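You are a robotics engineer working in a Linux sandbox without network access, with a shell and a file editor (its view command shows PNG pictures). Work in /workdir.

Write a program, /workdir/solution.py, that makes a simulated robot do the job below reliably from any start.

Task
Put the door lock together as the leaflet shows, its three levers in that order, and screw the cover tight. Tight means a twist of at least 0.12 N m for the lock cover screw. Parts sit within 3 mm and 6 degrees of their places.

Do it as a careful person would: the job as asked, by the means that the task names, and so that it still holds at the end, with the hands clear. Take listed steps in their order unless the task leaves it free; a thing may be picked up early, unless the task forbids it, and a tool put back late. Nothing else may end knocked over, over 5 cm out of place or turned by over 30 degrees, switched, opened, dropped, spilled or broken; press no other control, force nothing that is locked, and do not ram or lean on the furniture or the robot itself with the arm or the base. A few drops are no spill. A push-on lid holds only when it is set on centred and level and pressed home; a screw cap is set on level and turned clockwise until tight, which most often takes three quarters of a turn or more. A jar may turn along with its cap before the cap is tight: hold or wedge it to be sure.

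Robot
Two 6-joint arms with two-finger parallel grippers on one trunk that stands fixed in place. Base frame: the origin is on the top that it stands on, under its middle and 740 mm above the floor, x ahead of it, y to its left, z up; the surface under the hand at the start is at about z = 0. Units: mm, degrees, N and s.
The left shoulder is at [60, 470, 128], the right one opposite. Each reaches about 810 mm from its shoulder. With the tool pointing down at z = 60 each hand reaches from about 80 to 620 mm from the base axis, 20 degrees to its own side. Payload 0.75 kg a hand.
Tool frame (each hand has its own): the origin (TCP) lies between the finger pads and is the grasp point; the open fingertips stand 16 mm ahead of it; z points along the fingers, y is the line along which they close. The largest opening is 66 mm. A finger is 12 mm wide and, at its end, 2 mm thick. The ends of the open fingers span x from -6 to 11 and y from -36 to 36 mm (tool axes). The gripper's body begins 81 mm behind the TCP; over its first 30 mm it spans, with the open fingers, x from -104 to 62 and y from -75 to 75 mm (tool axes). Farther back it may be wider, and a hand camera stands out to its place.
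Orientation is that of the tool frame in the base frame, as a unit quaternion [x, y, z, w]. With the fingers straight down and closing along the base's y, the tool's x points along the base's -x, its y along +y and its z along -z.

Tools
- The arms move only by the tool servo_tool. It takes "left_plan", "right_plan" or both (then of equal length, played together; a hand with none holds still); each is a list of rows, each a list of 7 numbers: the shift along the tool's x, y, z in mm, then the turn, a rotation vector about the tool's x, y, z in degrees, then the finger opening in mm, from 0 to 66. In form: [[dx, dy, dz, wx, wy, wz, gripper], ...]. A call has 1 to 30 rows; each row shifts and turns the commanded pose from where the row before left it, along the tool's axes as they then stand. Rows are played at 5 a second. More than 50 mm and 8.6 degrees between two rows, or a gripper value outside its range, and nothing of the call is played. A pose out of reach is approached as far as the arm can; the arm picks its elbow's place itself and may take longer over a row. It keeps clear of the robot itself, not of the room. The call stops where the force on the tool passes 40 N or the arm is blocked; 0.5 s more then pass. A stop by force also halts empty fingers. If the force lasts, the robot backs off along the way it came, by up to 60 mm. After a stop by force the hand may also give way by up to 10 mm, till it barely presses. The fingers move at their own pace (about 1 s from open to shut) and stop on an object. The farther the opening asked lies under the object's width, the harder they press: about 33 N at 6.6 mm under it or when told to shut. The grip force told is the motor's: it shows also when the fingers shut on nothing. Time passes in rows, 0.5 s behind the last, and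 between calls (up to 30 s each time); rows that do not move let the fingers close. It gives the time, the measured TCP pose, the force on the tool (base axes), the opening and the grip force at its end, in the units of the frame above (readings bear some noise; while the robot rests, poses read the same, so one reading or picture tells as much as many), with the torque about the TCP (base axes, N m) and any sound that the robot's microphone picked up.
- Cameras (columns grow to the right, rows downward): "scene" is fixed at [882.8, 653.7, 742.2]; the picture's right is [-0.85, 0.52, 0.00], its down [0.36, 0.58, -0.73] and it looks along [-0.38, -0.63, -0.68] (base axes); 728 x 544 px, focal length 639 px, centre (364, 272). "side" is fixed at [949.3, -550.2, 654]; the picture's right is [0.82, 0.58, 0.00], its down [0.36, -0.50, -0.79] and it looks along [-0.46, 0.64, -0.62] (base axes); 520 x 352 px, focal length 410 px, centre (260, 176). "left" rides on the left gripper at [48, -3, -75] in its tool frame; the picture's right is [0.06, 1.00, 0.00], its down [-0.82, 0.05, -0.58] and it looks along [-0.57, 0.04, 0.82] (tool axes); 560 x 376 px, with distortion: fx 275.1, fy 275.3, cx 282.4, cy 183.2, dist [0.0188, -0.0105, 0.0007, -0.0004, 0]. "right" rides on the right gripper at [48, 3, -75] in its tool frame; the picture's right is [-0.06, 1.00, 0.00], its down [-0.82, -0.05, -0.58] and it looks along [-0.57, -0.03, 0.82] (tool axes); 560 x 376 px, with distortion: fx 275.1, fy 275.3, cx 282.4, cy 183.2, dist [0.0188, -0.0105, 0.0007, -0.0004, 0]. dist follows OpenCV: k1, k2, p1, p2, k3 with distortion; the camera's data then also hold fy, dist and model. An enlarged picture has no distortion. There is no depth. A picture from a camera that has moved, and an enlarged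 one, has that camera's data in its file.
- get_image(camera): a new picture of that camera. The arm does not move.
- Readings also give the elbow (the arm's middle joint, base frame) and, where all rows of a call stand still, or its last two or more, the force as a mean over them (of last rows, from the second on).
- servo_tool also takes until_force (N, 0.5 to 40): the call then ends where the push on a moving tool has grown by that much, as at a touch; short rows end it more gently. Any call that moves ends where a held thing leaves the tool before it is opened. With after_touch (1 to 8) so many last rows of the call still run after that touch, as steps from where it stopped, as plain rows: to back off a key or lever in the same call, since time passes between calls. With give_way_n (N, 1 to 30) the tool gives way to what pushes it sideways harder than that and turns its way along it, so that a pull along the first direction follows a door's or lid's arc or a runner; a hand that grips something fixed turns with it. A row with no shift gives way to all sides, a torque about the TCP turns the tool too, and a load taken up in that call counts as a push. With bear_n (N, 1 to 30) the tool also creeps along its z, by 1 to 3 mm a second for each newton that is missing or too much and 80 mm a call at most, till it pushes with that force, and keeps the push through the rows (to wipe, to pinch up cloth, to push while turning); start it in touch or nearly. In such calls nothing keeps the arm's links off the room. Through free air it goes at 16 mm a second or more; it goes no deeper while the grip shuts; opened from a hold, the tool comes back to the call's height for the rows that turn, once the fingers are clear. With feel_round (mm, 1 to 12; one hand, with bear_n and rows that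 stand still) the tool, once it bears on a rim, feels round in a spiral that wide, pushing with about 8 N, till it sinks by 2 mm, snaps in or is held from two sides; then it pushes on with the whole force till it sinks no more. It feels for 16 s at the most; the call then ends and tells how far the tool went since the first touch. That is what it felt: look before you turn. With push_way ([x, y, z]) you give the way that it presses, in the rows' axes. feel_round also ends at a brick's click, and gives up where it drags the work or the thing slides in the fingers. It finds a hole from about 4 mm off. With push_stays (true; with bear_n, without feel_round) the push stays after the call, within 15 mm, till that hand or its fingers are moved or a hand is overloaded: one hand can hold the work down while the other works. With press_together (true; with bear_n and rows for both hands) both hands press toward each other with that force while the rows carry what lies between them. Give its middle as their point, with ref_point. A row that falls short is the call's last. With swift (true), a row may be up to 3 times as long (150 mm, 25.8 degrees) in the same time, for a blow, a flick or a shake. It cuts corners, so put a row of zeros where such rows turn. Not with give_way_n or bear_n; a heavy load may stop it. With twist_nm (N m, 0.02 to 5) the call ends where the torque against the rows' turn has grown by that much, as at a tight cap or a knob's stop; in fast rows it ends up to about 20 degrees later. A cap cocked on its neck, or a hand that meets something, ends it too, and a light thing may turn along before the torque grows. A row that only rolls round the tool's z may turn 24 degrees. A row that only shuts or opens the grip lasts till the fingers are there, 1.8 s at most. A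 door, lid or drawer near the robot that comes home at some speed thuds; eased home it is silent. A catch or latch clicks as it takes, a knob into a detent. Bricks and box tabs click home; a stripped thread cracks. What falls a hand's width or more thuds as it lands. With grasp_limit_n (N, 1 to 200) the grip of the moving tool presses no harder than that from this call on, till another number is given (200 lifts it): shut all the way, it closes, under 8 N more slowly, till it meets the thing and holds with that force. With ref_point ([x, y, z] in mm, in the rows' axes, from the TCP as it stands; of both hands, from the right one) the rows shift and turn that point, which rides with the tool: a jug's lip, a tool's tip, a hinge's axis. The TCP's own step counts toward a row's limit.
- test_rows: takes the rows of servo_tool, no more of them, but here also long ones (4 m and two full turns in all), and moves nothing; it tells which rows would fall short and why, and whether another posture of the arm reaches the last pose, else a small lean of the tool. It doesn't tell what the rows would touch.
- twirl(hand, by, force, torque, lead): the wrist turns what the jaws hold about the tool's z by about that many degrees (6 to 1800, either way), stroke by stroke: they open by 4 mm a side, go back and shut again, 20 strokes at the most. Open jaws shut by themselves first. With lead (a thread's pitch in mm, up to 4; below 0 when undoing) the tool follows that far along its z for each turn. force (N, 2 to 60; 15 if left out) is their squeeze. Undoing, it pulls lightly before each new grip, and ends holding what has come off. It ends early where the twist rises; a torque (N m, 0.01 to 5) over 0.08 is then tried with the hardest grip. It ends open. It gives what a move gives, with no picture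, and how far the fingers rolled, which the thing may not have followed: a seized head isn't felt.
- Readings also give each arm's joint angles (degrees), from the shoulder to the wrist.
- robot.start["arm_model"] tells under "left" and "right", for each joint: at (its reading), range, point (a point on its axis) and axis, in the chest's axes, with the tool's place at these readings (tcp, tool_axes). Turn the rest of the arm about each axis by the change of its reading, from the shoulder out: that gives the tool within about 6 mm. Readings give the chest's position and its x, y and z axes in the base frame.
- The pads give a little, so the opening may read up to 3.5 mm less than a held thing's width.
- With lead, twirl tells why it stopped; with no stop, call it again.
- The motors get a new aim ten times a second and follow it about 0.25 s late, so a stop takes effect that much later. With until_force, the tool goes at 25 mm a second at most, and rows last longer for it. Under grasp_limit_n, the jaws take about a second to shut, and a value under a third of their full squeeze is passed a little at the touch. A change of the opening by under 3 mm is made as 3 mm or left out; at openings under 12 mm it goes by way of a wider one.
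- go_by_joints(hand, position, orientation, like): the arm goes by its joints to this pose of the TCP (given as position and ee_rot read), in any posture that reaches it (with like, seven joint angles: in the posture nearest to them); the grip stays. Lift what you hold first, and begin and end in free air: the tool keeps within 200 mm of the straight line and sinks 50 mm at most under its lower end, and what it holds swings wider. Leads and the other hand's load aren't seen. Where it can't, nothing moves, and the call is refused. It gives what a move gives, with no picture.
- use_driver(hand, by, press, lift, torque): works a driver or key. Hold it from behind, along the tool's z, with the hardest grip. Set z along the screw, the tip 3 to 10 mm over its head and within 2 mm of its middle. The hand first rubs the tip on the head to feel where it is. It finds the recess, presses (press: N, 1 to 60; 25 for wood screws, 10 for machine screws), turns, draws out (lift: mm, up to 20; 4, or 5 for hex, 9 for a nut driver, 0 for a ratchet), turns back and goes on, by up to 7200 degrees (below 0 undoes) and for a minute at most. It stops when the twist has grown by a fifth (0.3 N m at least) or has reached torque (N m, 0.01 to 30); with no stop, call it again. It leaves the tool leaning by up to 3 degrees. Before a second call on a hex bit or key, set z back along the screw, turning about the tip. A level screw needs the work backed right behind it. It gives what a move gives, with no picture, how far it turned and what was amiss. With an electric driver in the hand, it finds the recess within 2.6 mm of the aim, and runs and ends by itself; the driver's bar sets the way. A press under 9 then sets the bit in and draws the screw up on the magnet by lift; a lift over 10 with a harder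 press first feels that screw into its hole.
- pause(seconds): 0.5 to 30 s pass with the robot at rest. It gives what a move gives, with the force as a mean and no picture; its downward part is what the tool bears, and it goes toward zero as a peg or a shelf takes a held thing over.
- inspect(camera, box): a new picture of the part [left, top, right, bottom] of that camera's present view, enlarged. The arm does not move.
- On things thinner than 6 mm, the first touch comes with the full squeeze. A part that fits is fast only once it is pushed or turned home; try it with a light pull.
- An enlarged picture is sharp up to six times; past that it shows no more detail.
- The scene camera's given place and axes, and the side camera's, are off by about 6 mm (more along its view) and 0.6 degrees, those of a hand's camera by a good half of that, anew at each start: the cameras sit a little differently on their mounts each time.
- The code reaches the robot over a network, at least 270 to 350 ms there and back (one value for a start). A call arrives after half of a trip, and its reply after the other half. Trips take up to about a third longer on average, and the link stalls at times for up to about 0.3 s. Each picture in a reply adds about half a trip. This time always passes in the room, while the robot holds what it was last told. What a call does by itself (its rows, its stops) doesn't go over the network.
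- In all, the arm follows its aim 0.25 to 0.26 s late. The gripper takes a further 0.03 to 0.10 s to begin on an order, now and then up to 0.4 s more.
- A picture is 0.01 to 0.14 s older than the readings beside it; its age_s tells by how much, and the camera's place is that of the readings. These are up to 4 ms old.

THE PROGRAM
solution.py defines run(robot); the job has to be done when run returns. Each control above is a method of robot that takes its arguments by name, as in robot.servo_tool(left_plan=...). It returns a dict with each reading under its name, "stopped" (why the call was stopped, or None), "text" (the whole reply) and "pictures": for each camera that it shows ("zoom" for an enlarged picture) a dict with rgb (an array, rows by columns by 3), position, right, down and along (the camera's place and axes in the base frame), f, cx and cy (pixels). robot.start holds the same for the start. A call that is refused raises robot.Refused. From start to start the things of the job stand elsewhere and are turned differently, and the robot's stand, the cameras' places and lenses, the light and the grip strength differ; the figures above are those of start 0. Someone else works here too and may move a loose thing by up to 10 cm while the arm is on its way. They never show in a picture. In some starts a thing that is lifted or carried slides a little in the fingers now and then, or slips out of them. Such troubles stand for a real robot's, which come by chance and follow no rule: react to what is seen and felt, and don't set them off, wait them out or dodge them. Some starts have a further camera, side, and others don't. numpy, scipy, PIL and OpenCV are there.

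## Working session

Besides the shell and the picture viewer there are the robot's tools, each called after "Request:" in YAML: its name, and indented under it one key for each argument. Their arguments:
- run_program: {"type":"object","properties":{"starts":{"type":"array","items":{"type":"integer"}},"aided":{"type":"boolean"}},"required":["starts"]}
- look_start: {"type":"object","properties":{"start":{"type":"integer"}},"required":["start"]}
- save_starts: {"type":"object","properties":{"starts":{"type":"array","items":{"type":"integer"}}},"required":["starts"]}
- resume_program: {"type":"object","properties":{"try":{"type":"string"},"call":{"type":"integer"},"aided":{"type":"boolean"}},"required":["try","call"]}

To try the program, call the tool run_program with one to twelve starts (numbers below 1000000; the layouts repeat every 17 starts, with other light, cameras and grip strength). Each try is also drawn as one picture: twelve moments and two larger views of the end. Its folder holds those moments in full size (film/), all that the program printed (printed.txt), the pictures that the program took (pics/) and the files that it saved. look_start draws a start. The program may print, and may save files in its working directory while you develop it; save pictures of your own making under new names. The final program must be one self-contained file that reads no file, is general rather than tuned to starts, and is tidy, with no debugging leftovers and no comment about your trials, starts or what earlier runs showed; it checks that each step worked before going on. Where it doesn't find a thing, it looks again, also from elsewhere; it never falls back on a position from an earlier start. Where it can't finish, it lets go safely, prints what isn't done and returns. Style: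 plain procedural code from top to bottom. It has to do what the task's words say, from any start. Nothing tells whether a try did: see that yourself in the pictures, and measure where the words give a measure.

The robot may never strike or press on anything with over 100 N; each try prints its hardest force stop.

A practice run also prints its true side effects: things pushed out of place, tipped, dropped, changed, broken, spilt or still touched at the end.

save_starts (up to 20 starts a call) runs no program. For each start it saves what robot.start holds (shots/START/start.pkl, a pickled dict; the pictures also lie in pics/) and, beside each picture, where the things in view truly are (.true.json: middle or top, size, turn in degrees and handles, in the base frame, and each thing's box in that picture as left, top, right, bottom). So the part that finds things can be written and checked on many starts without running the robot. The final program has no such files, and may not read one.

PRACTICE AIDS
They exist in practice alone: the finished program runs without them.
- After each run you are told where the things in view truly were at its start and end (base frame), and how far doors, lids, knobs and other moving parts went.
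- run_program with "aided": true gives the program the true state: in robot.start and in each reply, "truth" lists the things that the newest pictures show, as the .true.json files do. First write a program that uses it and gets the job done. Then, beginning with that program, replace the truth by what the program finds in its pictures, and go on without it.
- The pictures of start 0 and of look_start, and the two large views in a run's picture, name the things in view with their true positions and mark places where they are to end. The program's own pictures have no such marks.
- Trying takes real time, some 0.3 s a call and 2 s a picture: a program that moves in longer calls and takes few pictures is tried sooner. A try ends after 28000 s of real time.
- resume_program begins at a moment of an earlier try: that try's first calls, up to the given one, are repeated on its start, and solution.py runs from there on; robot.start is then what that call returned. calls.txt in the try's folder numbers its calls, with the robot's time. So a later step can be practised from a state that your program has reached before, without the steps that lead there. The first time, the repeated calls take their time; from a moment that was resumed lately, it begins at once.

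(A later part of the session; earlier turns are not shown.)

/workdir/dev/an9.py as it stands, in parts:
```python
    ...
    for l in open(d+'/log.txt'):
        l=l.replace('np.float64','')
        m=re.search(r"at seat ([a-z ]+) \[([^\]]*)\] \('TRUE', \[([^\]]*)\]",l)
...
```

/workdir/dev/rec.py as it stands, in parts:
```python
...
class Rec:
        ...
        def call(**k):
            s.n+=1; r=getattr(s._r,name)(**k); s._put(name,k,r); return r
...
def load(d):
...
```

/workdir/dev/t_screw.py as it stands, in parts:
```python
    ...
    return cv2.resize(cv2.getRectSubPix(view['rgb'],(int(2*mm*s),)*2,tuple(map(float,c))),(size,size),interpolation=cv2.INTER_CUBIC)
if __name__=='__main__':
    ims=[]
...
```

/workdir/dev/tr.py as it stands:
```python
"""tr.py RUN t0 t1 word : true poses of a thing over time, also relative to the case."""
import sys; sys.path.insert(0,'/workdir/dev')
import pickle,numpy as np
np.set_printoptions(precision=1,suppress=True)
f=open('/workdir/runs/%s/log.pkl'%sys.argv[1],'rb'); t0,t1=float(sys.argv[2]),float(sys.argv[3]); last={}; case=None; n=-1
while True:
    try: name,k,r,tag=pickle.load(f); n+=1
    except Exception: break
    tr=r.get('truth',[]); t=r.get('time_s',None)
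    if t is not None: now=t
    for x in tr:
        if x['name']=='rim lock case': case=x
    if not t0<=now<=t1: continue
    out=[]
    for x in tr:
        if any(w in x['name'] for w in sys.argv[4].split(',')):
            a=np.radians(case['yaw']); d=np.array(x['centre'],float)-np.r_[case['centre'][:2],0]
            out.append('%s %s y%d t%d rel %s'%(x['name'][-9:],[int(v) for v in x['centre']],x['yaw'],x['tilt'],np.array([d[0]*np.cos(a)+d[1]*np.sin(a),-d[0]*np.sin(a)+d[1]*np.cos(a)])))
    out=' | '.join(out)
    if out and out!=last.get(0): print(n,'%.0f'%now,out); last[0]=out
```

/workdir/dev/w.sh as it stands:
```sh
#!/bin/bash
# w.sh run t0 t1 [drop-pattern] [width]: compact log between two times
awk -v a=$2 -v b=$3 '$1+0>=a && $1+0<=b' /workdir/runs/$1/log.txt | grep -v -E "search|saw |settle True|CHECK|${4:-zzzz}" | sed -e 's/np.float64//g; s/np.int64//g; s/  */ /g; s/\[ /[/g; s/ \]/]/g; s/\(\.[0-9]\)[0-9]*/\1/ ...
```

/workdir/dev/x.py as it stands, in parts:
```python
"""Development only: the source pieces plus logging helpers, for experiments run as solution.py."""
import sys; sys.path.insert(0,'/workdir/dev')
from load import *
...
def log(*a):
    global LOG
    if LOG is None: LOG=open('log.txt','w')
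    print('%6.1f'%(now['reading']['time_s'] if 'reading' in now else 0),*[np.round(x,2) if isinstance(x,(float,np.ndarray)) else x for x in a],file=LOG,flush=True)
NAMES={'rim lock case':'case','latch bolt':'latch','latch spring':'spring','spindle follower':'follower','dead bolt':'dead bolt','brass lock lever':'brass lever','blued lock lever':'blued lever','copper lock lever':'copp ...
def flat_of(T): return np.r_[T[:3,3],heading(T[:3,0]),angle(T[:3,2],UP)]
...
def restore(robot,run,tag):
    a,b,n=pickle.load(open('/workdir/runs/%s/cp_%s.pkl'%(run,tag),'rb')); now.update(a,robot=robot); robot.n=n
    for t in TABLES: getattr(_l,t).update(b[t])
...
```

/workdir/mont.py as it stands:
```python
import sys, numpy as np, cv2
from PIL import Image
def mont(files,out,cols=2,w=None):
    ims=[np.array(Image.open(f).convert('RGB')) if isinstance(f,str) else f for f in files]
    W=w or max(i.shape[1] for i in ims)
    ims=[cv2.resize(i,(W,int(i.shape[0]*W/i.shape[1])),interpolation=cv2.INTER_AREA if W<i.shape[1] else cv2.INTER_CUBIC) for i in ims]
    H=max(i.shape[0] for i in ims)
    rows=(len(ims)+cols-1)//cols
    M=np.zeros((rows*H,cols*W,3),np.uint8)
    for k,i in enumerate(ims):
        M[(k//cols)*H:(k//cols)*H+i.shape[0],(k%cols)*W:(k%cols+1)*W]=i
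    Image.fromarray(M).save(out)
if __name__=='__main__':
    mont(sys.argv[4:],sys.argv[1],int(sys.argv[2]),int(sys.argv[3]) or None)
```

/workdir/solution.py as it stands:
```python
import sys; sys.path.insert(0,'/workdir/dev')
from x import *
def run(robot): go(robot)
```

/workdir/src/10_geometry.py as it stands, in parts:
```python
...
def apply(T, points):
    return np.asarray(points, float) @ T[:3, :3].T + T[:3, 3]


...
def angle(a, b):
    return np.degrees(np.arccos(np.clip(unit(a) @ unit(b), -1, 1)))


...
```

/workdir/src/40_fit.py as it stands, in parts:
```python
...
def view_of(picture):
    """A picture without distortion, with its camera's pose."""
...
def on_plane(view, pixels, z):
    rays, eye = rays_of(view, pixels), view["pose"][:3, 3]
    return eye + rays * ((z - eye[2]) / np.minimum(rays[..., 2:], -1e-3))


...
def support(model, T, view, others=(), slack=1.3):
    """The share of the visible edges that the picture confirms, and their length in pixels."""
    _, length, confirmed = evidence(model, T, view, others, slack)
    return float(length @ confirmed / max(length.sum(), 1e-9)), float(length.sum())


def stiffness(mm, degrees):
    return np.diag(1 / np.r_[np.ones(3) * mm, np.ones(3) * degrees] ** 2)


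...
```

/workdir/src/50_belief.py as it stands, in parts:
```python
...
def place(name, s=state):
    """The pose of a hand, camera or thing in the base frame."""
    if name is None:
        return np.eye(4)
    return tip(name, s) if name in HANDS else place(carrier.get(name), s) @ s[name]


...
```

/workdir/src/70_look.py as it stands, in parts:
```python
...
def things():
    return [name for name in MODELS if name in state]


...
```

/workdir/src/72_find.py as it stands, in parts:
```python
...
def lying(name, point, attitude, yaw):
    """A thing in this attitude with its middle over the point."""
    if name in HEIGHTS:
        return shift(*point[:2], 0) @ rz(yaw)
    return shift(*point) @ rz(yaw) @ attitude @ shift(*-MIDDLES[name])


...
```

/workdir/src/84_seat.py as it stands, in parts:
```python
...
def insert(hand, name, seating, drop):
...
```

View /workdir/m1.png

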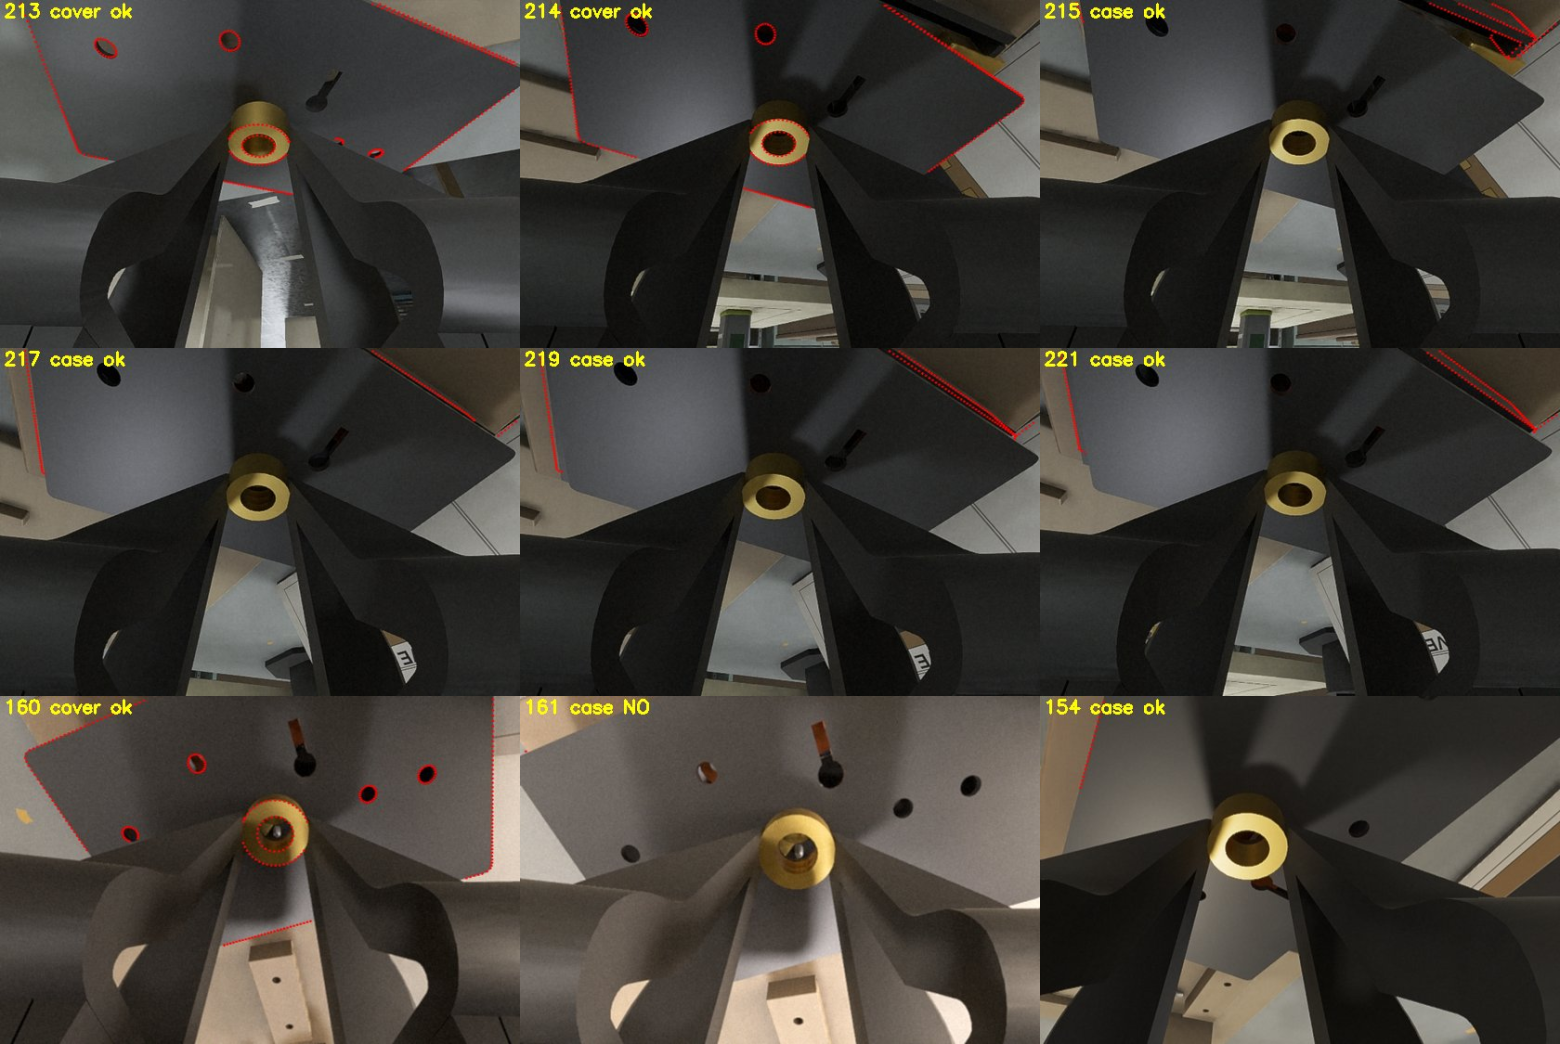

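```bash
cd /workdir; dev/w.sh 028_start13 795 880 'zzz' 130; python mont.py m1.png 4 400 runs/028_start13/v{171,172,173,174,175,176,177,178,179,180,181,182}.jpg
```

```text
795 #159 case left True 
795 #160 cover left True 
795 REVIEW cover True [0.6 0.1 -0.3 -0.3 0.3 0.1]
795 ==== 10 fitting the first screw real 1136
795 best_grip left first screw ((3.3), (897), 24) lean 36 [-0. -0.4 11.2]
803 #161 first screw left True 
805 #162 first screw left True 
817 grasp left [408.4 292.8 13.3] F [0.8 -1.6 6.9] M [-0 0 0.] w 8 33.1 None
819 #163 first screw left True 
819 seat_plan first screw cost 1.7 drop 0 lean 42
828 #164 first screw left True 
828 #165 case left False share 0.4 len 1133
828 #166 cover left True 
828 #167 cover scene True 
828 #168 first screw scene True 
828 #169 cover side True 
828 #170 first screw side False share 0.5 len 46
828 #171 cover right True 
828 #172 first screw right False share 0 len 0
828 at seat first screw [3.6 -2 21.2 0.5 -0.2 0.3] ('TRUE', [2.9, -1.5, 22], 'tilt', 0)
833 #173 first screw left True 
833 #174 case left True 
833 #175 cover left True 
833 #176 cover scene True 
833 #177 first screw scene True 
833 #178 cover side True 
833 #179 first screw side False share 0.5 len 44
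833 #180 cover right True 
833 #181 first screw right False share 0 len 0
833 at seat first screw [-0.9 -1.5 10.9 0.3 -0.1 -0.8] ('TRUE', [-0.8, 0.6, 12], 'tilt', 0)
839 sink first screw [0.6 0 4.4 0 -0.2 0] F [-0.5 -0.9 1.2] ('TRUE', [0.9, 2.1, 6], 'tilt', 0)
840 sink first screw [0.4 0.4 4.4 0.1 -0.2 0.1] F [-0.9 -2.8 5.2] ('TRUE', [0.9, 2.1, 6], 'tilt', 0)
842 sink first screw [0.2 0.9 4.7 0.2 -0 0] F [0.1 -0.2 7.1] ('TRUE', [0.6, 3.1, 6], 'tilt', 0)
843 sink first screw [0.2 0.9 4.7 0.5 0.1 -0.1] F [0.7 -2.6 9.4] ('TRUE', [0.6, 3.1, 6], 'tilt', 0)
844 sink first screw [0.1 1 4.7 0.9 0.1 -0.1] F [1.3 -4.9 11.7] ('TRUE', [0.6, 3.1, 6], 'tilt', 1)
845 sink first screw [0.2 1 4.7 0.9 0 -0.2] F [0.7 -3.6 12.3] ('TRUE', [0.6, 3.1, 6], 'tilt', 1)
847 sink first screw [0.1 0.9 4.6 1 -0 -0.1] F [2.1 -5. 11.9] ('TRUE', [0.6, 3.1, 6], 'tilt', 2)
848 sink first screw [0 0.9 4.6 1 0.1 -0.1] F [1.3 -3.8 11.2] ('TRUE', [0.6, 3.1, 6], 'tilt', 2)
848 #182 first screw left True 
848 #183 case left True 
848 #184 cover left True 
848 #185 cover scene True 
848 #186 first screw scene True 
848 #187 cover side True 
848 #188 first screw side False share 0.5 len 43
848 #189 cover right True 
848 #190 first screw right False share 0 len 0
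848 at seat first screw [-0.1 1.1 4.7 1.4 0.6 -0] ('TRUE', [0.6, 3.1, 6], 'tilt', 2)
852 #191 first screw left True 
852 #192 case left True 
852 #193 cover left True 
852 #194 cover scene True 
852 #195 first screw scene True 
852 #196 cover side True 
852 #197 first screw side False share 0.5 len 40
852 #198 cover right True 
852 #199 first screw right False share 0 len 0
852 at seat first screw [-0.2 0.6 10.2 0.1 -0.6 0.7] ('TRUE', [-0.3, 2.8, 11], 'tilt', 1)
862 sink first screw [-0.1 0.4 5.3 0.3 -0.2 -0] F [-1. 2.2 3.] ('TRUE', [-0.1, 1.8, 6], 'tilt', 1)
863 sink first screw [-0.1 0.4 5.2 0.2 0 0.1] F [-4.5 6.1 2.2] ('TRUE', [-0.1, 1.8, 6], 'tilt', 1)
864 sink first screw [0.1 0.9 5.2 0.7 0.2 -0] F [-0.1 0.6 8.8] ('TRUE', [0.6, 3.1, 6], 'tilt', 2)
866 sink first screw [0.1 1 5.2 0.7 0.2 -0.1] F [1.2 -4. 11.2] ('TRUE', [0.6, 3.1, 6], 'tilt', 2)
867 sink first screw [0.1 1.1 5.2 0.9 0.1 -0.2] F [2.1 -4.7 12.3] ('TRUE', [0.6, 3.1, 6], 'tilt', 2)
868 sink first screw [0.1 1.1 5.2 1. 0.1 -0.2] F [1.3 -3.9 11.8] ('TRUE', [0.6, 3.1, 6], 'tilt', 2)
870 sink first screw [-0 1.1 5.2 1.1 0 -0.3] F [1.9 -5.4 10.9] ('TRUE', [0.6, 3.1, 6], 'tilt', 2)
871 sink first screw [0 1.2 5.2 1.2 -0 -0.2] F [2.2 -4.6 10.4] ('TRUE', [0.6, 3.1, 6], 'tilt', 2)
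871 #200 first screw left True 
871 #201 case left True 
871 #202 cover left True 
871 #203 cover scene True 
871 #204 first screw scene True 
871 #205 cover side True 
871 #206 first screw side False share 0.5 len 43
871 #207 cover right True 
871 #208 first screw right False share 0 len 0
871 at seat first screw [0 1.1 4.5 1.5 0.5 -0.3] ('TRUE', [0.6, 3.1, 6], 'tilt', 2)
875 #209 first screw left True 
875 #210 case left True 
875 #211 cover left True 
875 #212 cover scene True 
875 #213 first screw scene True 
875 #214 cover side True 
875 #215 first screw side False share 0.5 len 42
875 #216 cover right True 
875 #217 first screw right False share 0 len 0
875 at seat first screw [1.2 -0.1 11.1 0.1 -0.6 0.4] ('TRUE', [1.1, 1.1, 12], 'tilt', 1)
```

View /workdir/m1.png

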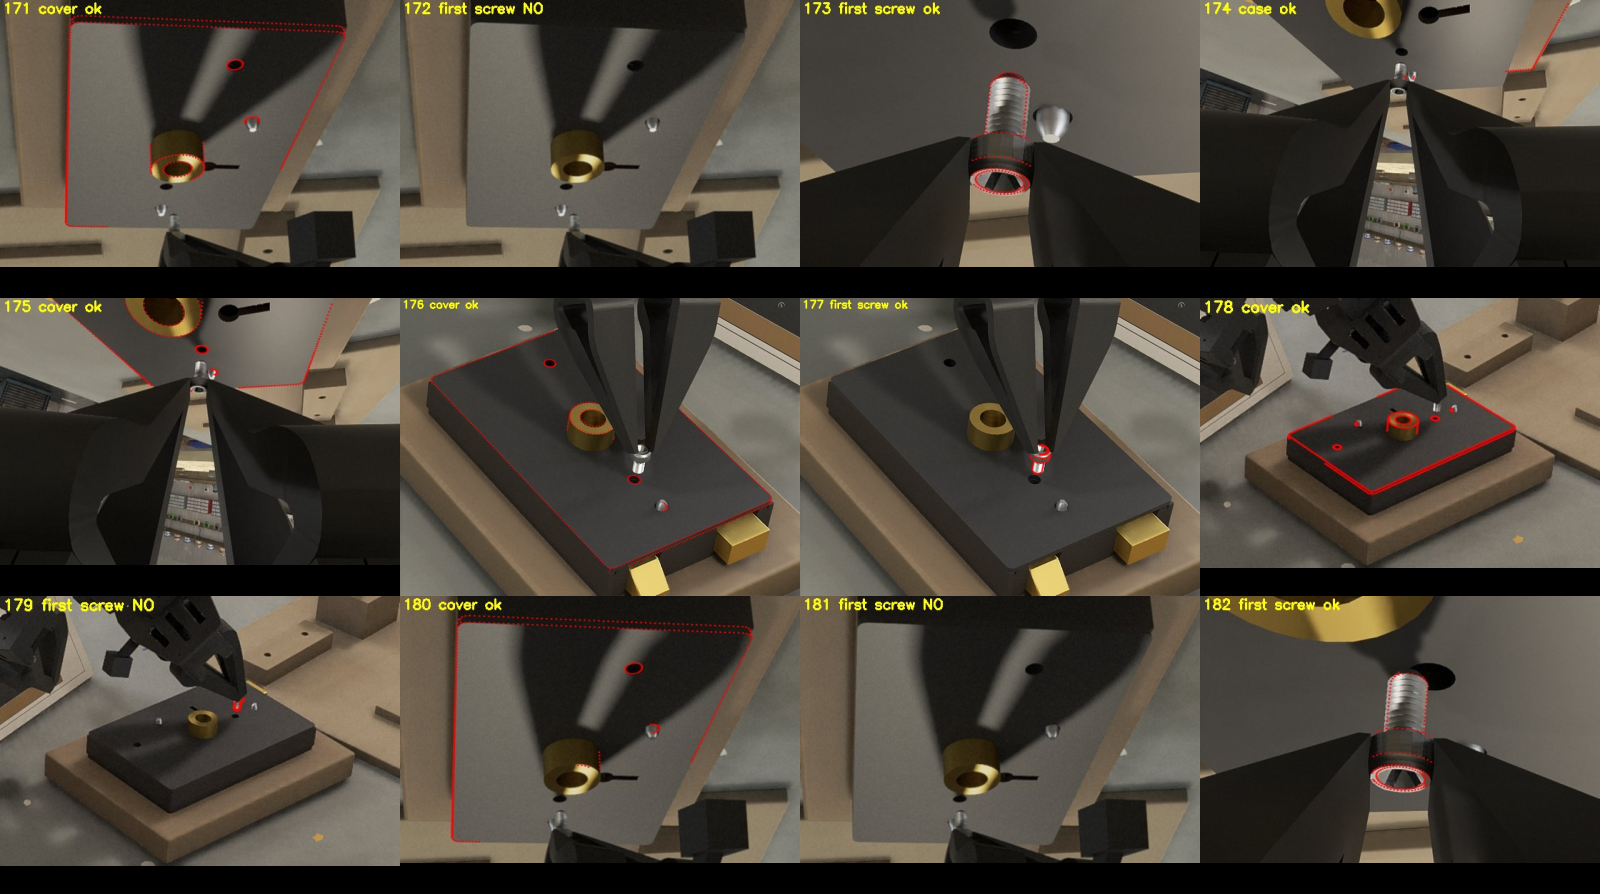

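```bash
cd /workdir; dev/w.sh 028_start5 778 990 'zzz|!! (fit_|bring_in|reach)' 130; python dev/tr.py 028_start5 770 990 screw | cut -c1-130 | head -30
```

```text
778 #148 case left True 
778 #149 cover left True 
778 REVIEW cover True [0.6 0.1 0.9 -0.1 -0 -0]
778 ==== 10 fitting the first screw real 1210
778 best_grip left first screw ((4.6), (900), 18) lean 28 [-0. -0.5 11.3]
778 best_grip left first screw ((4.6), (900), 18) lean 28 [-0. -0.5 11.3]
801 #150 first screw left True 
803 #151 first screw left True 
809 !! grasp the fingers did not get hold of the first screw
814 best_grip left first screw ((4.6), (900), 18) lean 28 [-0. -0.5 11.3]
814 best_grip left first screw ((4.6), (900), 18) lean 28 [-0. -0.5 11.3]
827 #152 first screw left True 
833 best_grip left first screw ((6.6), (1101), 24) lean 24 [0.2 -0.5 11.4]
833 best_grip left first screw ((6.6), (1101), 24) lean 24 [0.2 -0.5 11.4]
850 #153 first screw left True 
852 #154 first screw left True 
869 settle False calls 12 [-0.5 0 -1.4 0 0.2 0]
871 !! grasp the fingers did not get hold of the first screw
876 best_grip left first screw (inf, 0, 66) lean 75 [0. 0. 11.1]
876 best_grip left first screw ((11.9), (1305), 14) lean 34 [0.4 -0.5 11.5]
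876 best_grip left first screw ((11.9), (1305), 14) lean 34 [0.4 -0.5 11.5]
876 best_grip left first screw ((11.9), (1305), 14) lean 34 [0.4 -0.5 11.5]
908 #155 first screw left True 
913 best_grip left first screw (inf, 0, 66) lean 70 [0. 0. 11.1]
913 best_grip left first screw ((6.7), (1017), 24) lean 2 [0.1 -0.6 11.5]
927 #156 first screw left False share 0.3 len 206
933 LOCATE first screw [468.4 260.3 6.3]
934 ENTER #157 first screw left [469.1 266.2 10.8 99.7 75.2]
934 best_grip left first screw ((3.5), (900), 24) lean 27 [-0. -0.5 11.3]
941 #158 first screw left True 
943 #159 first screw left True 
961 settle False calls 12 [-1.6 -1. -4.3 0 0.4 -0]
962 !! grasp the fingers did not get hold of the first screw
967 best_grip left first screw (inf, 0, 66) lean 75 [0. 0. 11.1]
967 best_grip left first screw ((7.4), (1017), 24) lean 5 [0.1 -0.6 11.5]
986 #160 first screw left True 
556 771 ver screw [602, 278, 13] y-130 t75 rel [ 188.6 -273.7] | ver screw [481, 248, 4] y-5 t75 rel [ 162.8 -151.8] | rewdriver [
573 810 ver screw [602, 278, 13] y-130 t75 rel [ 188.6 -273.7] | ver screw [476, 252, 4] y58 t76 rel [ 167.  -146.9] | rewdriver [
599 871 ver screw [603, 286, 13] y-104 t76 rel [ 196.5 -275. ] | ver screw [478, 265, 4] y-93 t75 rel [ 179.9 -149.4] | rewdriver 
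600 873 ver screw [603, 286, 13] y-104 t76 rel [ 196.5 -275. ] | ver screw [476, 267, 4] y-122 t75 rel [ 182.  -147.4] | rewdriver
628 956 ver screw [604, 286, 13] y-104 t76 rel [ 196.5 -276. ] | ver screw [476, 267, 4] y-122 t75 rel [ 182.  -147.4] | rewdriver
631 960 ver screw [604, 285, 13] y-104 t76 rel [ 195.5 -276. ] | ver screw [476, 267, 4] y-122 t75 rel [ 182.  -147.4] | rewdriver
632 961 ver screw [604, 285, 13] y-104 t76 rel [ 195.5 -276. ] | ver screw [476, 267, 4] y-122 t75 rel [ 182.  -147.4] | rewdriver
633 962 ver screw [604, 282, 13] y-104 t76 rel [ 192.5 -275.9] | ver screw [476, 261, 4] y-101 t76 rel [ 176.  -147.2] | rewdriver
634 964 ver screw [604, 282, 13] y-104 t76 rel [ 192.5 -275.9] | ver screw [476, 261, 4] y-101 t76 rel [ 176.  -147.2] | rewdriver
```

```bash
cd /workdir; python mont.py m1.png 4 400 runs/028_start5/v{150,151,152,153,154,155,156,157,158,159,160,161}.jpg;  awk '$1+0>=778 && $1+0<=872' runs/028_start5/log.txt | grep -E "saw|settle" | sed -e 's/np.float64//g; s/  */ /g' | cut -c1-170; grep "ENTER.*screw" runs/028_start5/log.txt | head -3
```

```text
 778.6 saw case left step [ 1.69 5.72 1.45 0.02 -0.26 -0.2 ] surprise 67 support 0.40
 778.6 saw cover left step [-1.34 -5.1 -0.82 -0.09 -0.12 0.23] surprise 36 support 0.82
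 801.7 saw first screw left step [-0.59 -0.35 -0.15 -1.63 2.03 -0.94] surprise 0 support 0.49
 803.9 settle True calls 0 [ 0.62 -0.36 -0.43 0.14 -0.22 0.07]
 803.9 saw first screw left step [-0.46 -0.31 -0.49 -0.08 -0.68 0.4 ] surprise 2 support 0.44
 808.6 settle True calls 2 [-0.31 0.48 -0.56 0.19 0.25 -0.16]
 827.8 saw first screw left step [-5.78 1.06 1.34 -4.14 2.58 23.48] surprise 12 support 0.58
 850.1 saw first screw left step [-3.16 1.6 -1.54 1.99 -1.19 0.8 ] surprise 3 support 0.58
 852.3 settle True calls 0 [-0.09 0.97 -2.85 -0.01 0.47 -0.34]
 852.3 saw first screw left step [ 0.22 -0.66 1.46 -0.63 -0. 0.15] surprise 1 support 0.52
 869.9 settle False calls 12 [-0.59 0.06 -1.4 0.08 0.24 0.02]
  16.1 ENTER #13 first screw scene [502.09 249.11   2.28  37.31  77.64]
  16.1 ENTER #14 second screw side [597.08 283.75  17.6   97.3   78.35]
 934.7 ENTER #157 first screw left [469.16 266.22  10.84  99.72  75.2 ]
```

View /workdir/m1.png

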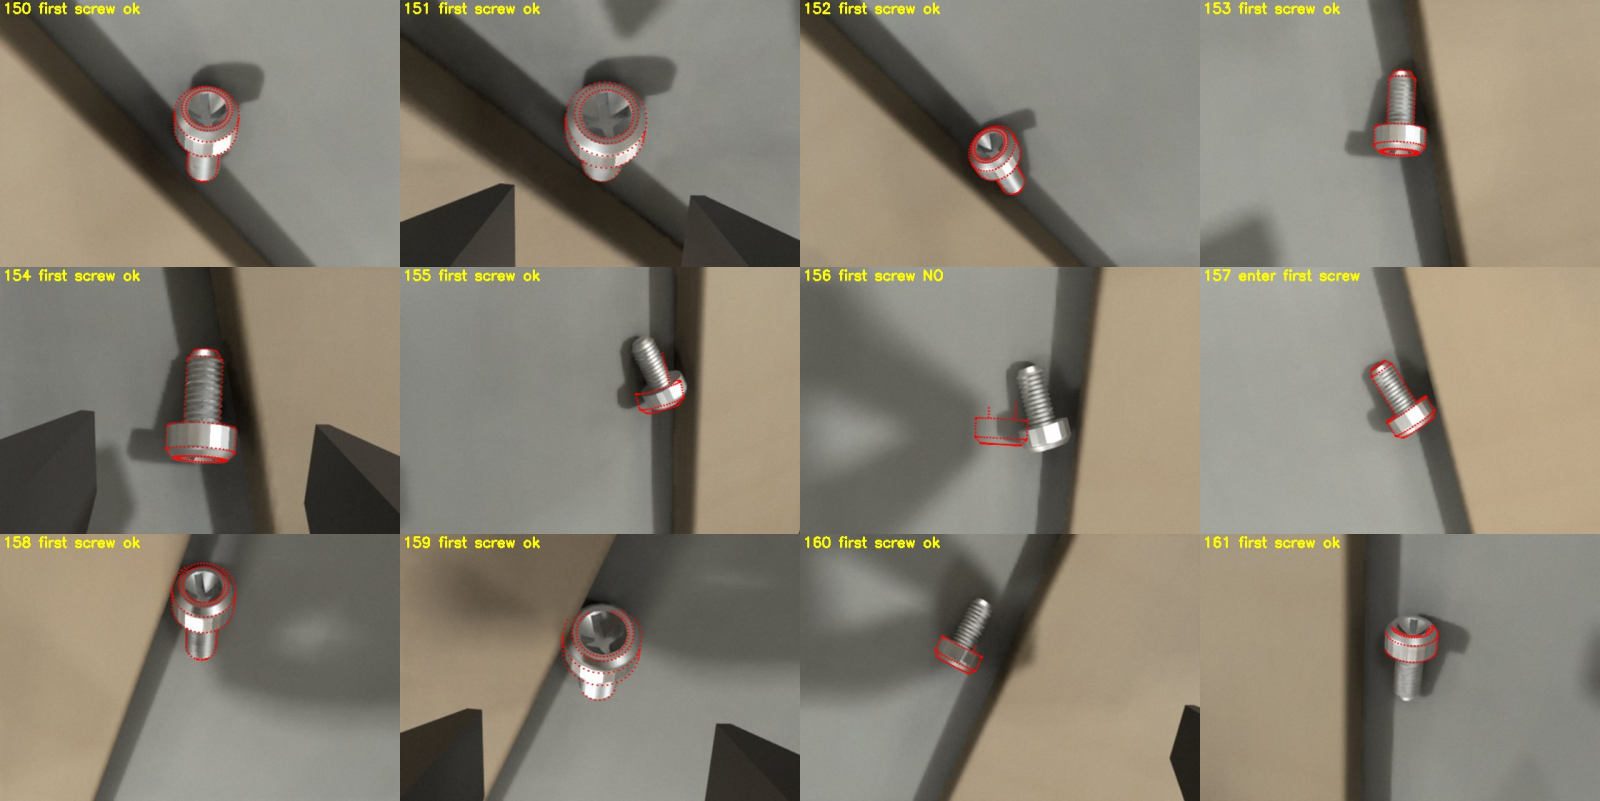

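```bash
cd /workdir; cat > dev/cp.py <<'E'
"""cp.py RUN tags : believed middles against the truth at checkpoints."""
import sys; sys.path.insert(0,'/workdir/dev')
from x import *
import load as L
class R: pass
def truth_at(run,n):
    f=open('/workdir/runs/%s/log.pkl'%run,'rb'); T={}
    for i in range(n+1):
        try: name,k,r,tag=pickle.load(f)
        except Exception: break
        tr=r.get('truth',[])
        for nm in set(x['name'] for x in tr):
            xs=[x for x in tr if x['name']==nm]
            if nm=='lock cover screw' and len(xs)==1 and len(T.get(nm,[]))==2:
                T[nm][int(np.argmin([norm(np.subtract(xs[0]['centre'],o['centre'])) for o in T[nm]]))]=xs[0]
            else: T[nm]=xs
    return [x for xs in T.values() for x in xs]
if __name__=='__main__':
  for tag in sys.argv[2].split(','):
    r=R(); restore(r,sys.argv[1],tag); tr=truth_at(sys.argv[1],r.n); out=[]
    for name in things():
        if len(sys.argv)>3 and not any(w in name for w in sys.argv[3].split(',')): continue
        c=apply(place(name),MIDDLES[name]); ts=[t for t in tr if NAMES.get(t['name']) in (name,name.split()[-1])]
        t=min(ts,key=lambda t:norm(t['centre']-c),default=None)
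        out.append('%s %s'%(name[:7],t and ' '.join('%.0f'%x for x in c-t['centre'])))
    print(sys.argv[1][4:],tag,' | '.join(out),'missing',[n for n in MODELS if n not in state])
E
for s in 0 1 2 3 4 5 6 13; do python dev/cp.py 028_start$s 1; done; python dev/cp.py 028_start5 9,10 screw,board;  awk '$1+0<=128' runs/028_start5/log.txt | grep -E "(saw|observe).*(screw|tool)" | sed -e 's/np.float64//g; s/  */ /g' | cut -c1-170
```

```text
start0 1 case 2 5 2 | latch 10 12 3 | followe 9 13 -0 | spring 7 9 1 | dead bo 7 10 -1 | cover -2 2 2 | driver 0 5 -0 | leaflet 4 1 -1 | parts b 2 -3 -1 | tool bo 1 2 -1 | brass l 7 13 0 | blued l 7 13 0 | copper  6 13 0 | first s 1 3 0 | second  2 4 -1 missing []
start1 1 case -7 3 2 | latch -7 3 -1 | followe -6 5 -1 | spring -5 7 1 | dead bo -6 5 -0 | cover -7 3 -0 | driver -8 6 -0 | leaflet -8 1 -0 | parts b -5 5 -1 | tool bo -7 2 -1 | brass l -6 7 -1 | blued l -5 6 -1 | copper  -5 7 -1 | first s -7 3 0 | second  -8 2 0 missing []
start2 1 case -3 0 2 | latch -0 2 3 | followe -2 -0 -1 | spring -6 -3 -6 | dead bo -4 0 1 | cover -6 -4 -7 | driver -2 2 -0 | leaflet -6 -2 -0 | parts b -3 1 -0 | tool bo -2 -2 -1 | brass l -3 1 -1 | blued l -3 1 -1 | copper  -3 1 -1 | first s -2 -1 2 | second  1 1 5 missing []
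start3 1 case 2 -9 2 | latch 6 3 8 | followe 0 -11 -0 | spring 0 -9 1 | dead bo 1 -14 1 | cover 5 -4 1 | driver 3 1 -0 | leaflet -18 -43 -1 | parts b 0 -10 -0 | tool bo 3 -3 -1 | brass l 0 -13 -0 | blued l -1 -13 -0 | copper  0 -15 -0 | first s 3 -3 -0 | second  4 -4 -0 missing []
start4 1 case -5 -2 2 | latch -2 -2 0 | followe -3 -2 1 | spring -3 -2 1 | dead bo -0 -4 4 | cover -2 0 0 | driver -4 -2 -0 | leaflet -4 -2 -1 | parts b -4 -1 -1 | tool bo -3 -5 -1 | brass l -3 -1 -1 | blued l -3 -1 -0 | copper  -5 -1 -6 | first s -4 -6 -0 | second  -4 -6 -0 missing []
start5 1 case 8 1 2 | latch 15 0 2 | followe 12 4 -0 | spring 11 4 1 | dead bo -5 6 4 | cover -2 1 0 | driver 6 5 -0 | leaflet 13 -2 -0 | parts b -11 1 -1 | tool bo 7 2 -1 | brass l 10 8 -8 | blued l 10 8 -9 | copper  11 7 -3 | first s 7 2 -0 | second  2 5 7 missing []
start6 1 case -7 2 2 | latch -8 2 -1 | followe -7 3 -1 | spring -7 2 0 | dead bo -1 8 6 | cover -6 3 0 | driver -7 7 -0 | leaflet -11 1 -0 | parts b -7 3 -0 | tool bo -6 3 -1 | brass l -7 2 -1 | blued l -7 2 -1 | copper  -7 3 -1 | first s -6 3 -0 | second  -7 2 -1 missing []
start13 1 case -7 -4 2 | latch -13 -9 -0 | followe -8 -10 -0 | spring -9 -9 0 | dead bo -10 -7 2 | cover -3 -2 1 | driver -2 3 0 | leaflet 41 18 -1 | parts b -9 -6 -0 | tool bo -3 -1 -0 | brass l -10 -10 -0 | blued l -11 -9 -0 | copper  -9 -10 -0 | first s -4 -1 -0 | second  -4 -2 -0 missing []
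start5 9 parts b -4 -4 -1 | tool bo 4 -3 -1 | first s 2 -3 0 | second  3 -2 4 missing []
start5 10 parts b -4 -3 -1 | tool bo 3 -2 -1 | first s 1 -2 0 | second  3 -1 3 missing []
 16.1 saw tool board scene step [0. 0. 0. 0. 0. 0.] surprise 0 support 0.50
 16.1 saw first screw scene step [0. 0. 0. 0. 0. 0.] surprise 0 support 0.60
 16.1 saw second screw side step [0. 0. 0. 0. 0. 0.] surprise 0 support 0.60
 105.7 saw tool board left step [-29.72 -2.11 0.72 -1.91 0.82 -0.76] surprise 18 support 0.66
 105.7 observe #15 tool board left True 
 125.8 saw first screw left step [-0.94 0.34 1.64 -0.65 -4.36 2.04] surprise 2 support 0.50
 125.8 observe #18 first screw left True 
```

```bash
cd /workdir; cat > dev/calls.py <<'E'
"""calls.py RUN t0 t1 hand: readings of each call."""
import sys,pickle,numpy as np
np.set_printoptions(precision=1,suppress=True)
f=open('/workdir/runs/%s/log.pkl'%sys.argv[1],'rb'); t0,t1=float(sys.argv[2]),float(sys.argv[3]); h=sys.argv[4]; n=-1
while True:
    try: name,k,r,tag=pickle.load(f); n+=1
    except Exception: break
    t=r.get('time_s')
    if t is not None and t0<=t<=t1 and h+'_position' in r:
        p=k.get(h+'_plan',[])
        print(n,t,name[:5],len(p),p and p[-1][-1],r[h+'_position'],'F',r[h+'_contact_force'],'w',r[h+'_gripper_width'],r[h+'_grasp_force'],r.get('stopped') or '')
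E
python dev/calls.py 028_start5 800 815 left; python - <<'E'
import sys; sys.path.insert(0,'/workdir/dev')
from x import *
L=rec.load('/workdir/runs/028_start5')
t=0
for i,(n,k,r,tag) in enumerate(L):
    t=r.get('time_s',t)
    if n=='inspect' and k['camera']=='left' and 800<t<965:
        p=rec.rgb(r['pictures']['zoom']); v=view_of(p); v['camera']='left'
        tr=[x for x in r['truth'] if x['name']=='lock cover screw']
        best=[]
        m=MODELS['first screw']
        c=on_plane(v,v['centre']*0+v['size']/2,4)
        for yaw in range(0,360,15):
            for dz in (-6,0,6):
                pt=on_plane(v,v['size']/2,4+dz)
                T=lying('first screw',pt,rx(76),yaw)
                T,info=fit(m,T,v,stiffness(10,15),1.2)
                best.append((support(m,T,v)[0],T))
        best.sort(key=lambda b:-b[0])
        print(i,t,[(round(s,2),round(float(apply(T,MIDDLES['first screw'])[2]),1),round(angle(T[:3,2],UP))) for s,T in best[:4]],'dist %.0f'%norm(v['pose'][:3,3]-best[0][1][:3,3]))
E
```

```text
566 801.7 servo 10 66.0 [484.1, 239.9, 69.6] F [-3.7, 1.8, -0.7] w 65.8 0.1 
568 803.9 servo 4 18.0 [485.3, 241.0, 36.2] F [-0.6, 0.5, 1.1] w 18.0 0.1 
570 806.1 servo 4 18.0 [486.8, 241.5, 23.1] F [0.9, -0.1, 2.8] w 18.0 0.0 
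571 807.4 servo 2 18.0 [485.8, 240.1, 22.2] F [6.5, -3.4, -0.6] w 18.0 0.1 
572 808.6 servo 2 18.0 [485.6, 240.0, 21.9] F [7.3, -5.2, -0.1] w 18.0 0.0 
573 809.9 servo 1 0.0 [485.6, 241.0, 23.3] F [-0.1, 0.0, -0.9] w 0.0 18.4 
574 811.3 servo 2 0.0 [486.0, 240.8, 23.3] F [2.3, -1.6, -0.5] w 0.0 18.4 
575 812.5 servo 1 6.0 [485.4, 241.4, 24.0] F [-4.9, 2.9, 0.0] w 6.0 0.2 
576 814.8 servo 7 6.0 [485.1, 241.9, 65.2] F [0.3, -0.1, -1.6] w 6.0 0.1 
567 801.7 [(0.33, 2.4, 88), (0.31, 4.2, 88), (0.3, 5.7, 84), (0.29, 5.3, 84)] dist 146
569 803.9 [(0.44, 11.1, 76), (0.31, 3.3, 87), (0.3, 3.5, 87), (0.29, 4.5, 85)] dist 112
578 827.8 [(0.29, 14.4, 93), (0.27, 15.0, 89), (0.26, 14.4, 85), (0.25, 12.2, 81)] dist 122
583 850.1 [(0.34, -0.7, 79), (0.34, -0.5, 79), (0.33, -0.6, 79), (0.31, 2.0, 74)] dist 153
585 852.3 [(0.62, 13.0, 76), (0.62, 13.0, 76), (0.62, 13.0, 76), (0.62, 13.0, 76)] dist 110
604 908.0 [(0.19, 10.9, 70), (0.15, 10.0, 79), (0.1, -1.2, 66), (0.1, 10.7, 69)] dist 126
609 927.9 [(0.21, 6.8, 73), (0.2, -3.1, 66), (0.2, 5.0, 72), (0.2, -1.8, 71)] dist 148
614 934.7 [(0.0, 10.1, 76), (0.0, 9.9, 76), (0.0, 4.0, 76), (0.0, 10.0, 76)] dist 266
615 934.7 [(0.56, 15.8, 77), (0.56, 15.6, 77), (0.56, 15.5, 77), (0.56, 15.6, 77)] dist 241
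617 941.7 [(0.24, 1.9, 108), (0.21, 2.4, 109), (0.17, 7.4, 80), (0.16, 7.7, 72)] dist 157
619 943.9 [(0.36, 10.3, 79), (0.36, 10.2, 79), (0.35, 8.1, 79), (0.35, 7.6, 80)] dist 128
```

```bash
cd /workdir; dev/w.sh 028_start2 1958 2210 'zzz|!! (fit_|bring_in|reach)|sink' 110; python dev/tr.py 028_start2 1950 2210 "cover screw" | cut -c1-130 | head -8; grep -h '"latch spring"' -A8 shots/0/pics/*scene.true.json | tr -d ' \n' | cut -c1-300; python -c "
import json,glob
for t in json.load(open(glob.glob('/workdir/shots/0/pics/*scene.true.json')[0])): print(t if isinstance(t,str) else (t['name'],t.get('size')))"
```

```text
1958 #366 case left True 
1958 #367 first screw left True 
1958 #368 case scene True 
1958 #369 first screw scene True 
1958 #370 case side True 
1958 #371 first screw side True 
1958 REVIEW first screw True [-0 0 -4.7 -0 -0.5 -0]
1958 ==== 11 fitting the second screw real 3537
1958 best_grip left second screw (inf, 0, 66) lean 178 [0. 0. 11.1]
1958 best_grip left second screw (inf, 0, 66) lean 178 [0. 0. 11.1]
1958 best_grip left second screw (inf, 0, 66) lean 178 [0. 0. 11.1]
1958 best_grip left second screw (inf, 0, 66) lean 178 [0. 0. 11.1]
1958 LOCATE second screw [399.5 200.2 18.8]
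1995 ENTER #372 second screw left [394.5 203.8 22.3 78.6 178.3]
1995 best_grip left second screw (inf, 0, 66) lean 178 [0. 0. 11.1]
1995 best_grip left second screw ((9.4), (3956), 20) lean 39 [-0.8 0.1 5.3]
1995 best_grip left second screw ((9.4), (3956), 20) lean 39 [-0.8 0.1 5.3]
2035 #373 second screw left False share 0.4 len 416
2041 LOCATE second screw [394.5 203.8 22.3]
2044 ENTER #374 second screw left [394.1 204.3 22.5 -116.3 178.2]
2044 best_grip left second screw (inf, 0, 66) lean 178 [0. 0. 11.1]
2044 best_grip left second screw ((8.7), (3676), 20) lean 39 [0.7 -0.4 5.3]
2044 best_grip left second screw ((8.7), (3676), 20) lean 39 [0.7 -0.4 5.3]
2086 #375 second screw left False share 0.4 len 414
2092 LOCATE second screw [394.1 204.3 22.5]
2095 ENTER #376 second screw left [393. 205.1 22.7 -161.1 178.2]
2095 best_grip left second screw (inf, 0, 66) lean 178 [0. 0. 11.1]
2095 best_grip left second screw ((8.7), (3620), 20) lean 40 [0.2 -0.7 5.3]
2095 best_grip left second screw ((8.7), (3620), 20) lean 40 [0.2 -0.7 5.3]
2135 #377 second screw left True 
2137 #378 second screw left True 
2154 settle False calls 12 [0. 1.3 -1.2 0.2 0 0.1]
2155 !! grasp the fingers did not get hold of the second screw
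2160 best_grip left second screw (inf, 0, 66) lean 179 [0. 0. 11.1]
2160 best_grip left second screw ((9.2), (3620), 20) lean 41 [0.2 -0.7 5.3]
2160 best_grip left second screw ((9.2), (3620), 20) lean 41 [0.2 -0.7 5.3]
2190 #379 second screw left True 
2194 #380 second screw left True 
2201 grasp left [396.4 202.3 12] F [0.4 1.3 7.5] M [-0 0 -0] w 2.9 21.5 None
2203 #381 second screw left True 
2203 seat_plan second screw cost inf drop 0 lean 142
2203 put_plan second screw cost 6.8 [425.7 496.7 9.1 -112.9 110.]
2203 PUT DOWN second screw [425.7 496.7 9.1 -112.9 110.]
1540 2156 ver screw [355, 129, 44] y65 t0 rel [-31.9   2.7] | ver screw [396, 203, 7] y-91 t180 rel [12.9 74.4]
1542 2158 ver screw [355, 129, 44] y65 t0 rel [-31.9   2.7] | ver screw [396, 203, 7] y-92 t180 rel [12.9 74.4]
1554 2201 ver screw [355, 128, 44] y65 t0 rel [-32.    1.7] | ver screw [396, 203, 7] y-91 t180 rel [12.9 74.4]
1555 2203 ver screw [355, 128, 44] y65 t0 rel [-32.    1.7] | ver screw [396, 203, 43] y-92 t180 rel [12.9 74.4]
{"time_s":0.0,"things":[{"name":"rimlockcase","centre":[482.0,22.0,25.0],"size":[190.0,140.0,50.0],"yaw":-151.0,"tilt":0,"foot_top_z":[0.0,50.0],"box":[301,242,432,351]},{"name":"latchbolt","centre":[326.0,-237.0,14.0],"size":[108.0,26.0,13.0],"yaw":140.0,"tilt":9,"foot_top_z":[0.0,29.0],"box":[340,
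time_s
things
```

```bash
cd /workdir; python -c "
import json,glob
for t in json.load(open(glob.glob('/workdir/shots/0/pics/*scene.true.json')[0]))['things']: print(t['name'],t['size'],t['foot_top_z'])"; dev/w.sh 028_start6 87 230 'zzz|!! (fit_|bring_in|reach)|sink|#.*True' 110;  python dev/tr.py 028_start6 0 520 "leaflet,parts board" | cut -c1-130 | head -20
```

```text
rim lock case [190.0, 140.0, 50.0] [0.0, 50.0]
latch bolt [108.0, 26.0, 13.0] [0.0, 29.0]
latch spring [28.0, 10.0, 10.0] [9.0, 19.0]
spindle follower [32.0, 16.0, 15.0] [9.0, 24.0]
dead bolt [116.0, 22.0, 15.0] [17.0, 32.0]
brass lock lever [66.0, 20.0, 3.0] [17.0, 20.0]
blued lock lever [66.0, 20.0, 3.0] [17.0, 20.0]
copper lock lever [66.0, 20.0, 3.0] [17.0, 20.0]
lock cover [146.0, 94.0, 14.0] [0.0, 38.0]
lock cover screw [9.0, 9.0, 14.0] [5.0, 20.0]
lock cover screw [9.0, 9.0, 14.0] [-4.0, 11.0]
lock leaflet [420.0, 193.0, 265.0] [0.0, 265.0]
short screwdriver [95.0, 36.0, 33.0] [8.0, 107.0]
lock cover board [210.0, 270.0, 45.0] [0.0, 45.0]
lock parts board [210.0, 270.0, 17.0] [0.0, 17.0]
87 ==== 1 fitting the latch real 140
87 best_grip left case ((3.6), (371), 18) lean 20 [71.5 -27.6 33.4]
87 best_grip right case ((4.5), (459), 12) lean 20 [71.5 27.6 33.4]
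103 DRAG right case [501.3 25.7 -168.1] -> [381.3 13.7 83.8] 18
117 grasp right [439.4 -14.3 33.6] F [2.3 2.3 0.6] M [-0 0.1 -0] w 2.7 29.3 None
120 drag step [-22.6 14.1 -18.3] case [490.3 19.2 173.5] F [5.4 4.8 -0.2]
123 drag step [-17 23.5 -12.2] case [476.3 28.9 162.4] F [-1.6 -5.1 -0.5]
126 drag step [-13.9 12.4 -12.8] case [461.8 24.8 149.5] F [-1.7 -5.9 0.2]
129 drag step [-15.1 12.5 -13] case [442.2 22.8 137.5] F [-1.1 -6.9 -0.6]
131 drag step [-2.3 25. -11.7] case [431.4 34.5 125.3] F [-2.4 -8.2 -0.8]
137 DRAGGED [430.5 31.8 124.8]
137 best_grip left case ((2.8), (101), 18) lean 30 [-33.5 -45.5 33.9]
137 best_grip right case ((0.5), (119), 18) lean 20 [-27.6 45.5 33.4]
137 DRAG right case [430.5 31.8 124.8] -> [370.5 19.8 88.8] 6
160 grasp right [409.8 -17.2 32.2] F [-0.3 -1.5 2.7] M [-0.1 0 -0] w 2.7 28.9 None
162 drag step [-30.2 10.3 -19.1] case [415.7 32.5 105.4] F [7.7 2.7 -2.6]
165 drag step [-27.8 3 -5.4] case [392.3 31 100.1] F [6.6 3.5 -4.1]
168 drag step [-37.7 1.3 -9.5] case [359.3 26 90.1] F [6.6 6.3 -6.7]
170 drag step [-0.1 -0.6 -0.4] case [358.6 25.6 90.2] F [3.6 6.5 -7.3]
172 drag step [6.8 -2.6 -1.5] case [365.7 21.6 89] F [1.5 2.3 -8.8]
178 DRAGGED [367.8 18.8 88.1]
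178 best_grip left case ((0.3), (309), 18) lean 10 [56.7 -45.5 33.1]
178 best_grip right case ((1.6), (295), 18) lean 30 [61.5 -45.5 33.9]
178 DRAG right case [367.8 18.8 88.1] -> [337.8 -17.1 88.1] 3
198 grasp right [416.6 79.4 33.2] F [-0.2 0. -0.7] M [0.2 -0 -0] w 2.7 28.7 None
201 drag step [-27.1 -34.8 -0.3] case [341.7 -14.1 87.8] F [6.9 10.1 -0.7]
203 drag step [-4.1 -4.7 0.1] case [337.7 -16.4 88.1] F [7. 8.5 0.1]
208 DRAGGED [337.5 -16.3 88.1]
208 best_grip right latch ((0.3), (974), 23) lean 1 [6. 0. 2.1]
220 #41 latch right False share 0.1 len 1050
225 LOCATE latch [328.1 -244.3 9]
0 0 k leaflet [192, 141, 133] y93 t0 rel [ 284.8 -180.1]
7 12 rts board [479, -226, 9] y73 t0 rel [ 80.3 238.5]
64 65 k leaflet [192, 141, 133] y93 t0 rel [ 284.8 -180.1] | rts board [479, -226, 9] y73 t0 rel [ 80.3 238.5]
68 74 rts board [479, -226, 9] y73 t0 rel [ 80.3 238.5]
72 84 k leaflet [192, 141, 133] y93 t0 rel [ 284.8 -180.1] | rts board [479, -226, 9] y73 t0 rel [ 80.3 238.5]
76 104 rts board [479, -226, 9] y73 t0 rel [ 80.3 238.5]
77 109 rts board [479, -226, 9] y73 t0 rel [ 80.3 238.5] | k leaflet [192, 141, 133] y93 t0 rel [ 284.8 -180.1]
84 118 rts board [479, -226, 9] y73 t0 rel [ 81.3 238.3] | k leaflet [192, 141, 133] y93 t0 rel [ 285.7 -180.4]
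85 120 rts board [479, -226, 9] y73 t0 rel [ -4.3 244.6] | k leaflet [192, 141, 133] y93 t0 rel [313.6 -96. ]
87 123 k leaflet [192, 141, 133] y93 t0 rel [311.3 -19.8] | rts board [479, -226, 9] y73 t0 rel [-75.  240.6]
89 126 k leaflet [192, 141, 133] y93 t0 rel [297.2  31. ] | rts board [479, -226, 9] y73 t0 rel [-131.7  212.8]
90 126 k leaflet [192, 141, 133] y93 t0 rel [297.7  30.1] | rts board [479, -226, 9] y73 t0 rel [-131.2  212. ]
91 129 k leaflet [192, 141, 133] y93 t0 rel [271.2  81.4] | rts board [479, -226, 9] y73 t0 rel [-187.6  162.1]
92 129 k leaflet [192, 141, 133] y93 t0 rel [269.  84.] | rts board [479, -226, 9] y73 t0 rel [-191.2  156.7]
93 132 k leaflet [192, 141, 133] y93 t0 rel [233.1 135.9] | rts board [479, -226, 9] y73 t0 rel [-232.2  111.3]
94 132 k leaflet [192, 141, 133] y93 t0 rel [231.7 135.6] | rts board [479, -226, 9] y73 t0 rel [-233.5  111. ]
99 143 rts board [479, -226, 9] y73 t0 rel [-233.5  111. ] | k leaflet [192, 141, 133] y93 t0 rel [231.7 135.6]
114 163 rts board [479, -226, 9] y73 t0 rel [-259.9   15.2] | k leaflet [192, 141, 133] y93 t0 rel [172.  189.9]
116 166 k leaflet [192, 141, 133] y93 t0 rel [147.1 183.2] | rts board [479, -226, 9] y73 t0 rel [-264.2  -35.7]
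117 166 k leaflet [192, 141, 133] y93 t0 rel [146.9 182.3] | rts board [479, -226, 9] y73 t0 rel [-264.4  -36.6]
```

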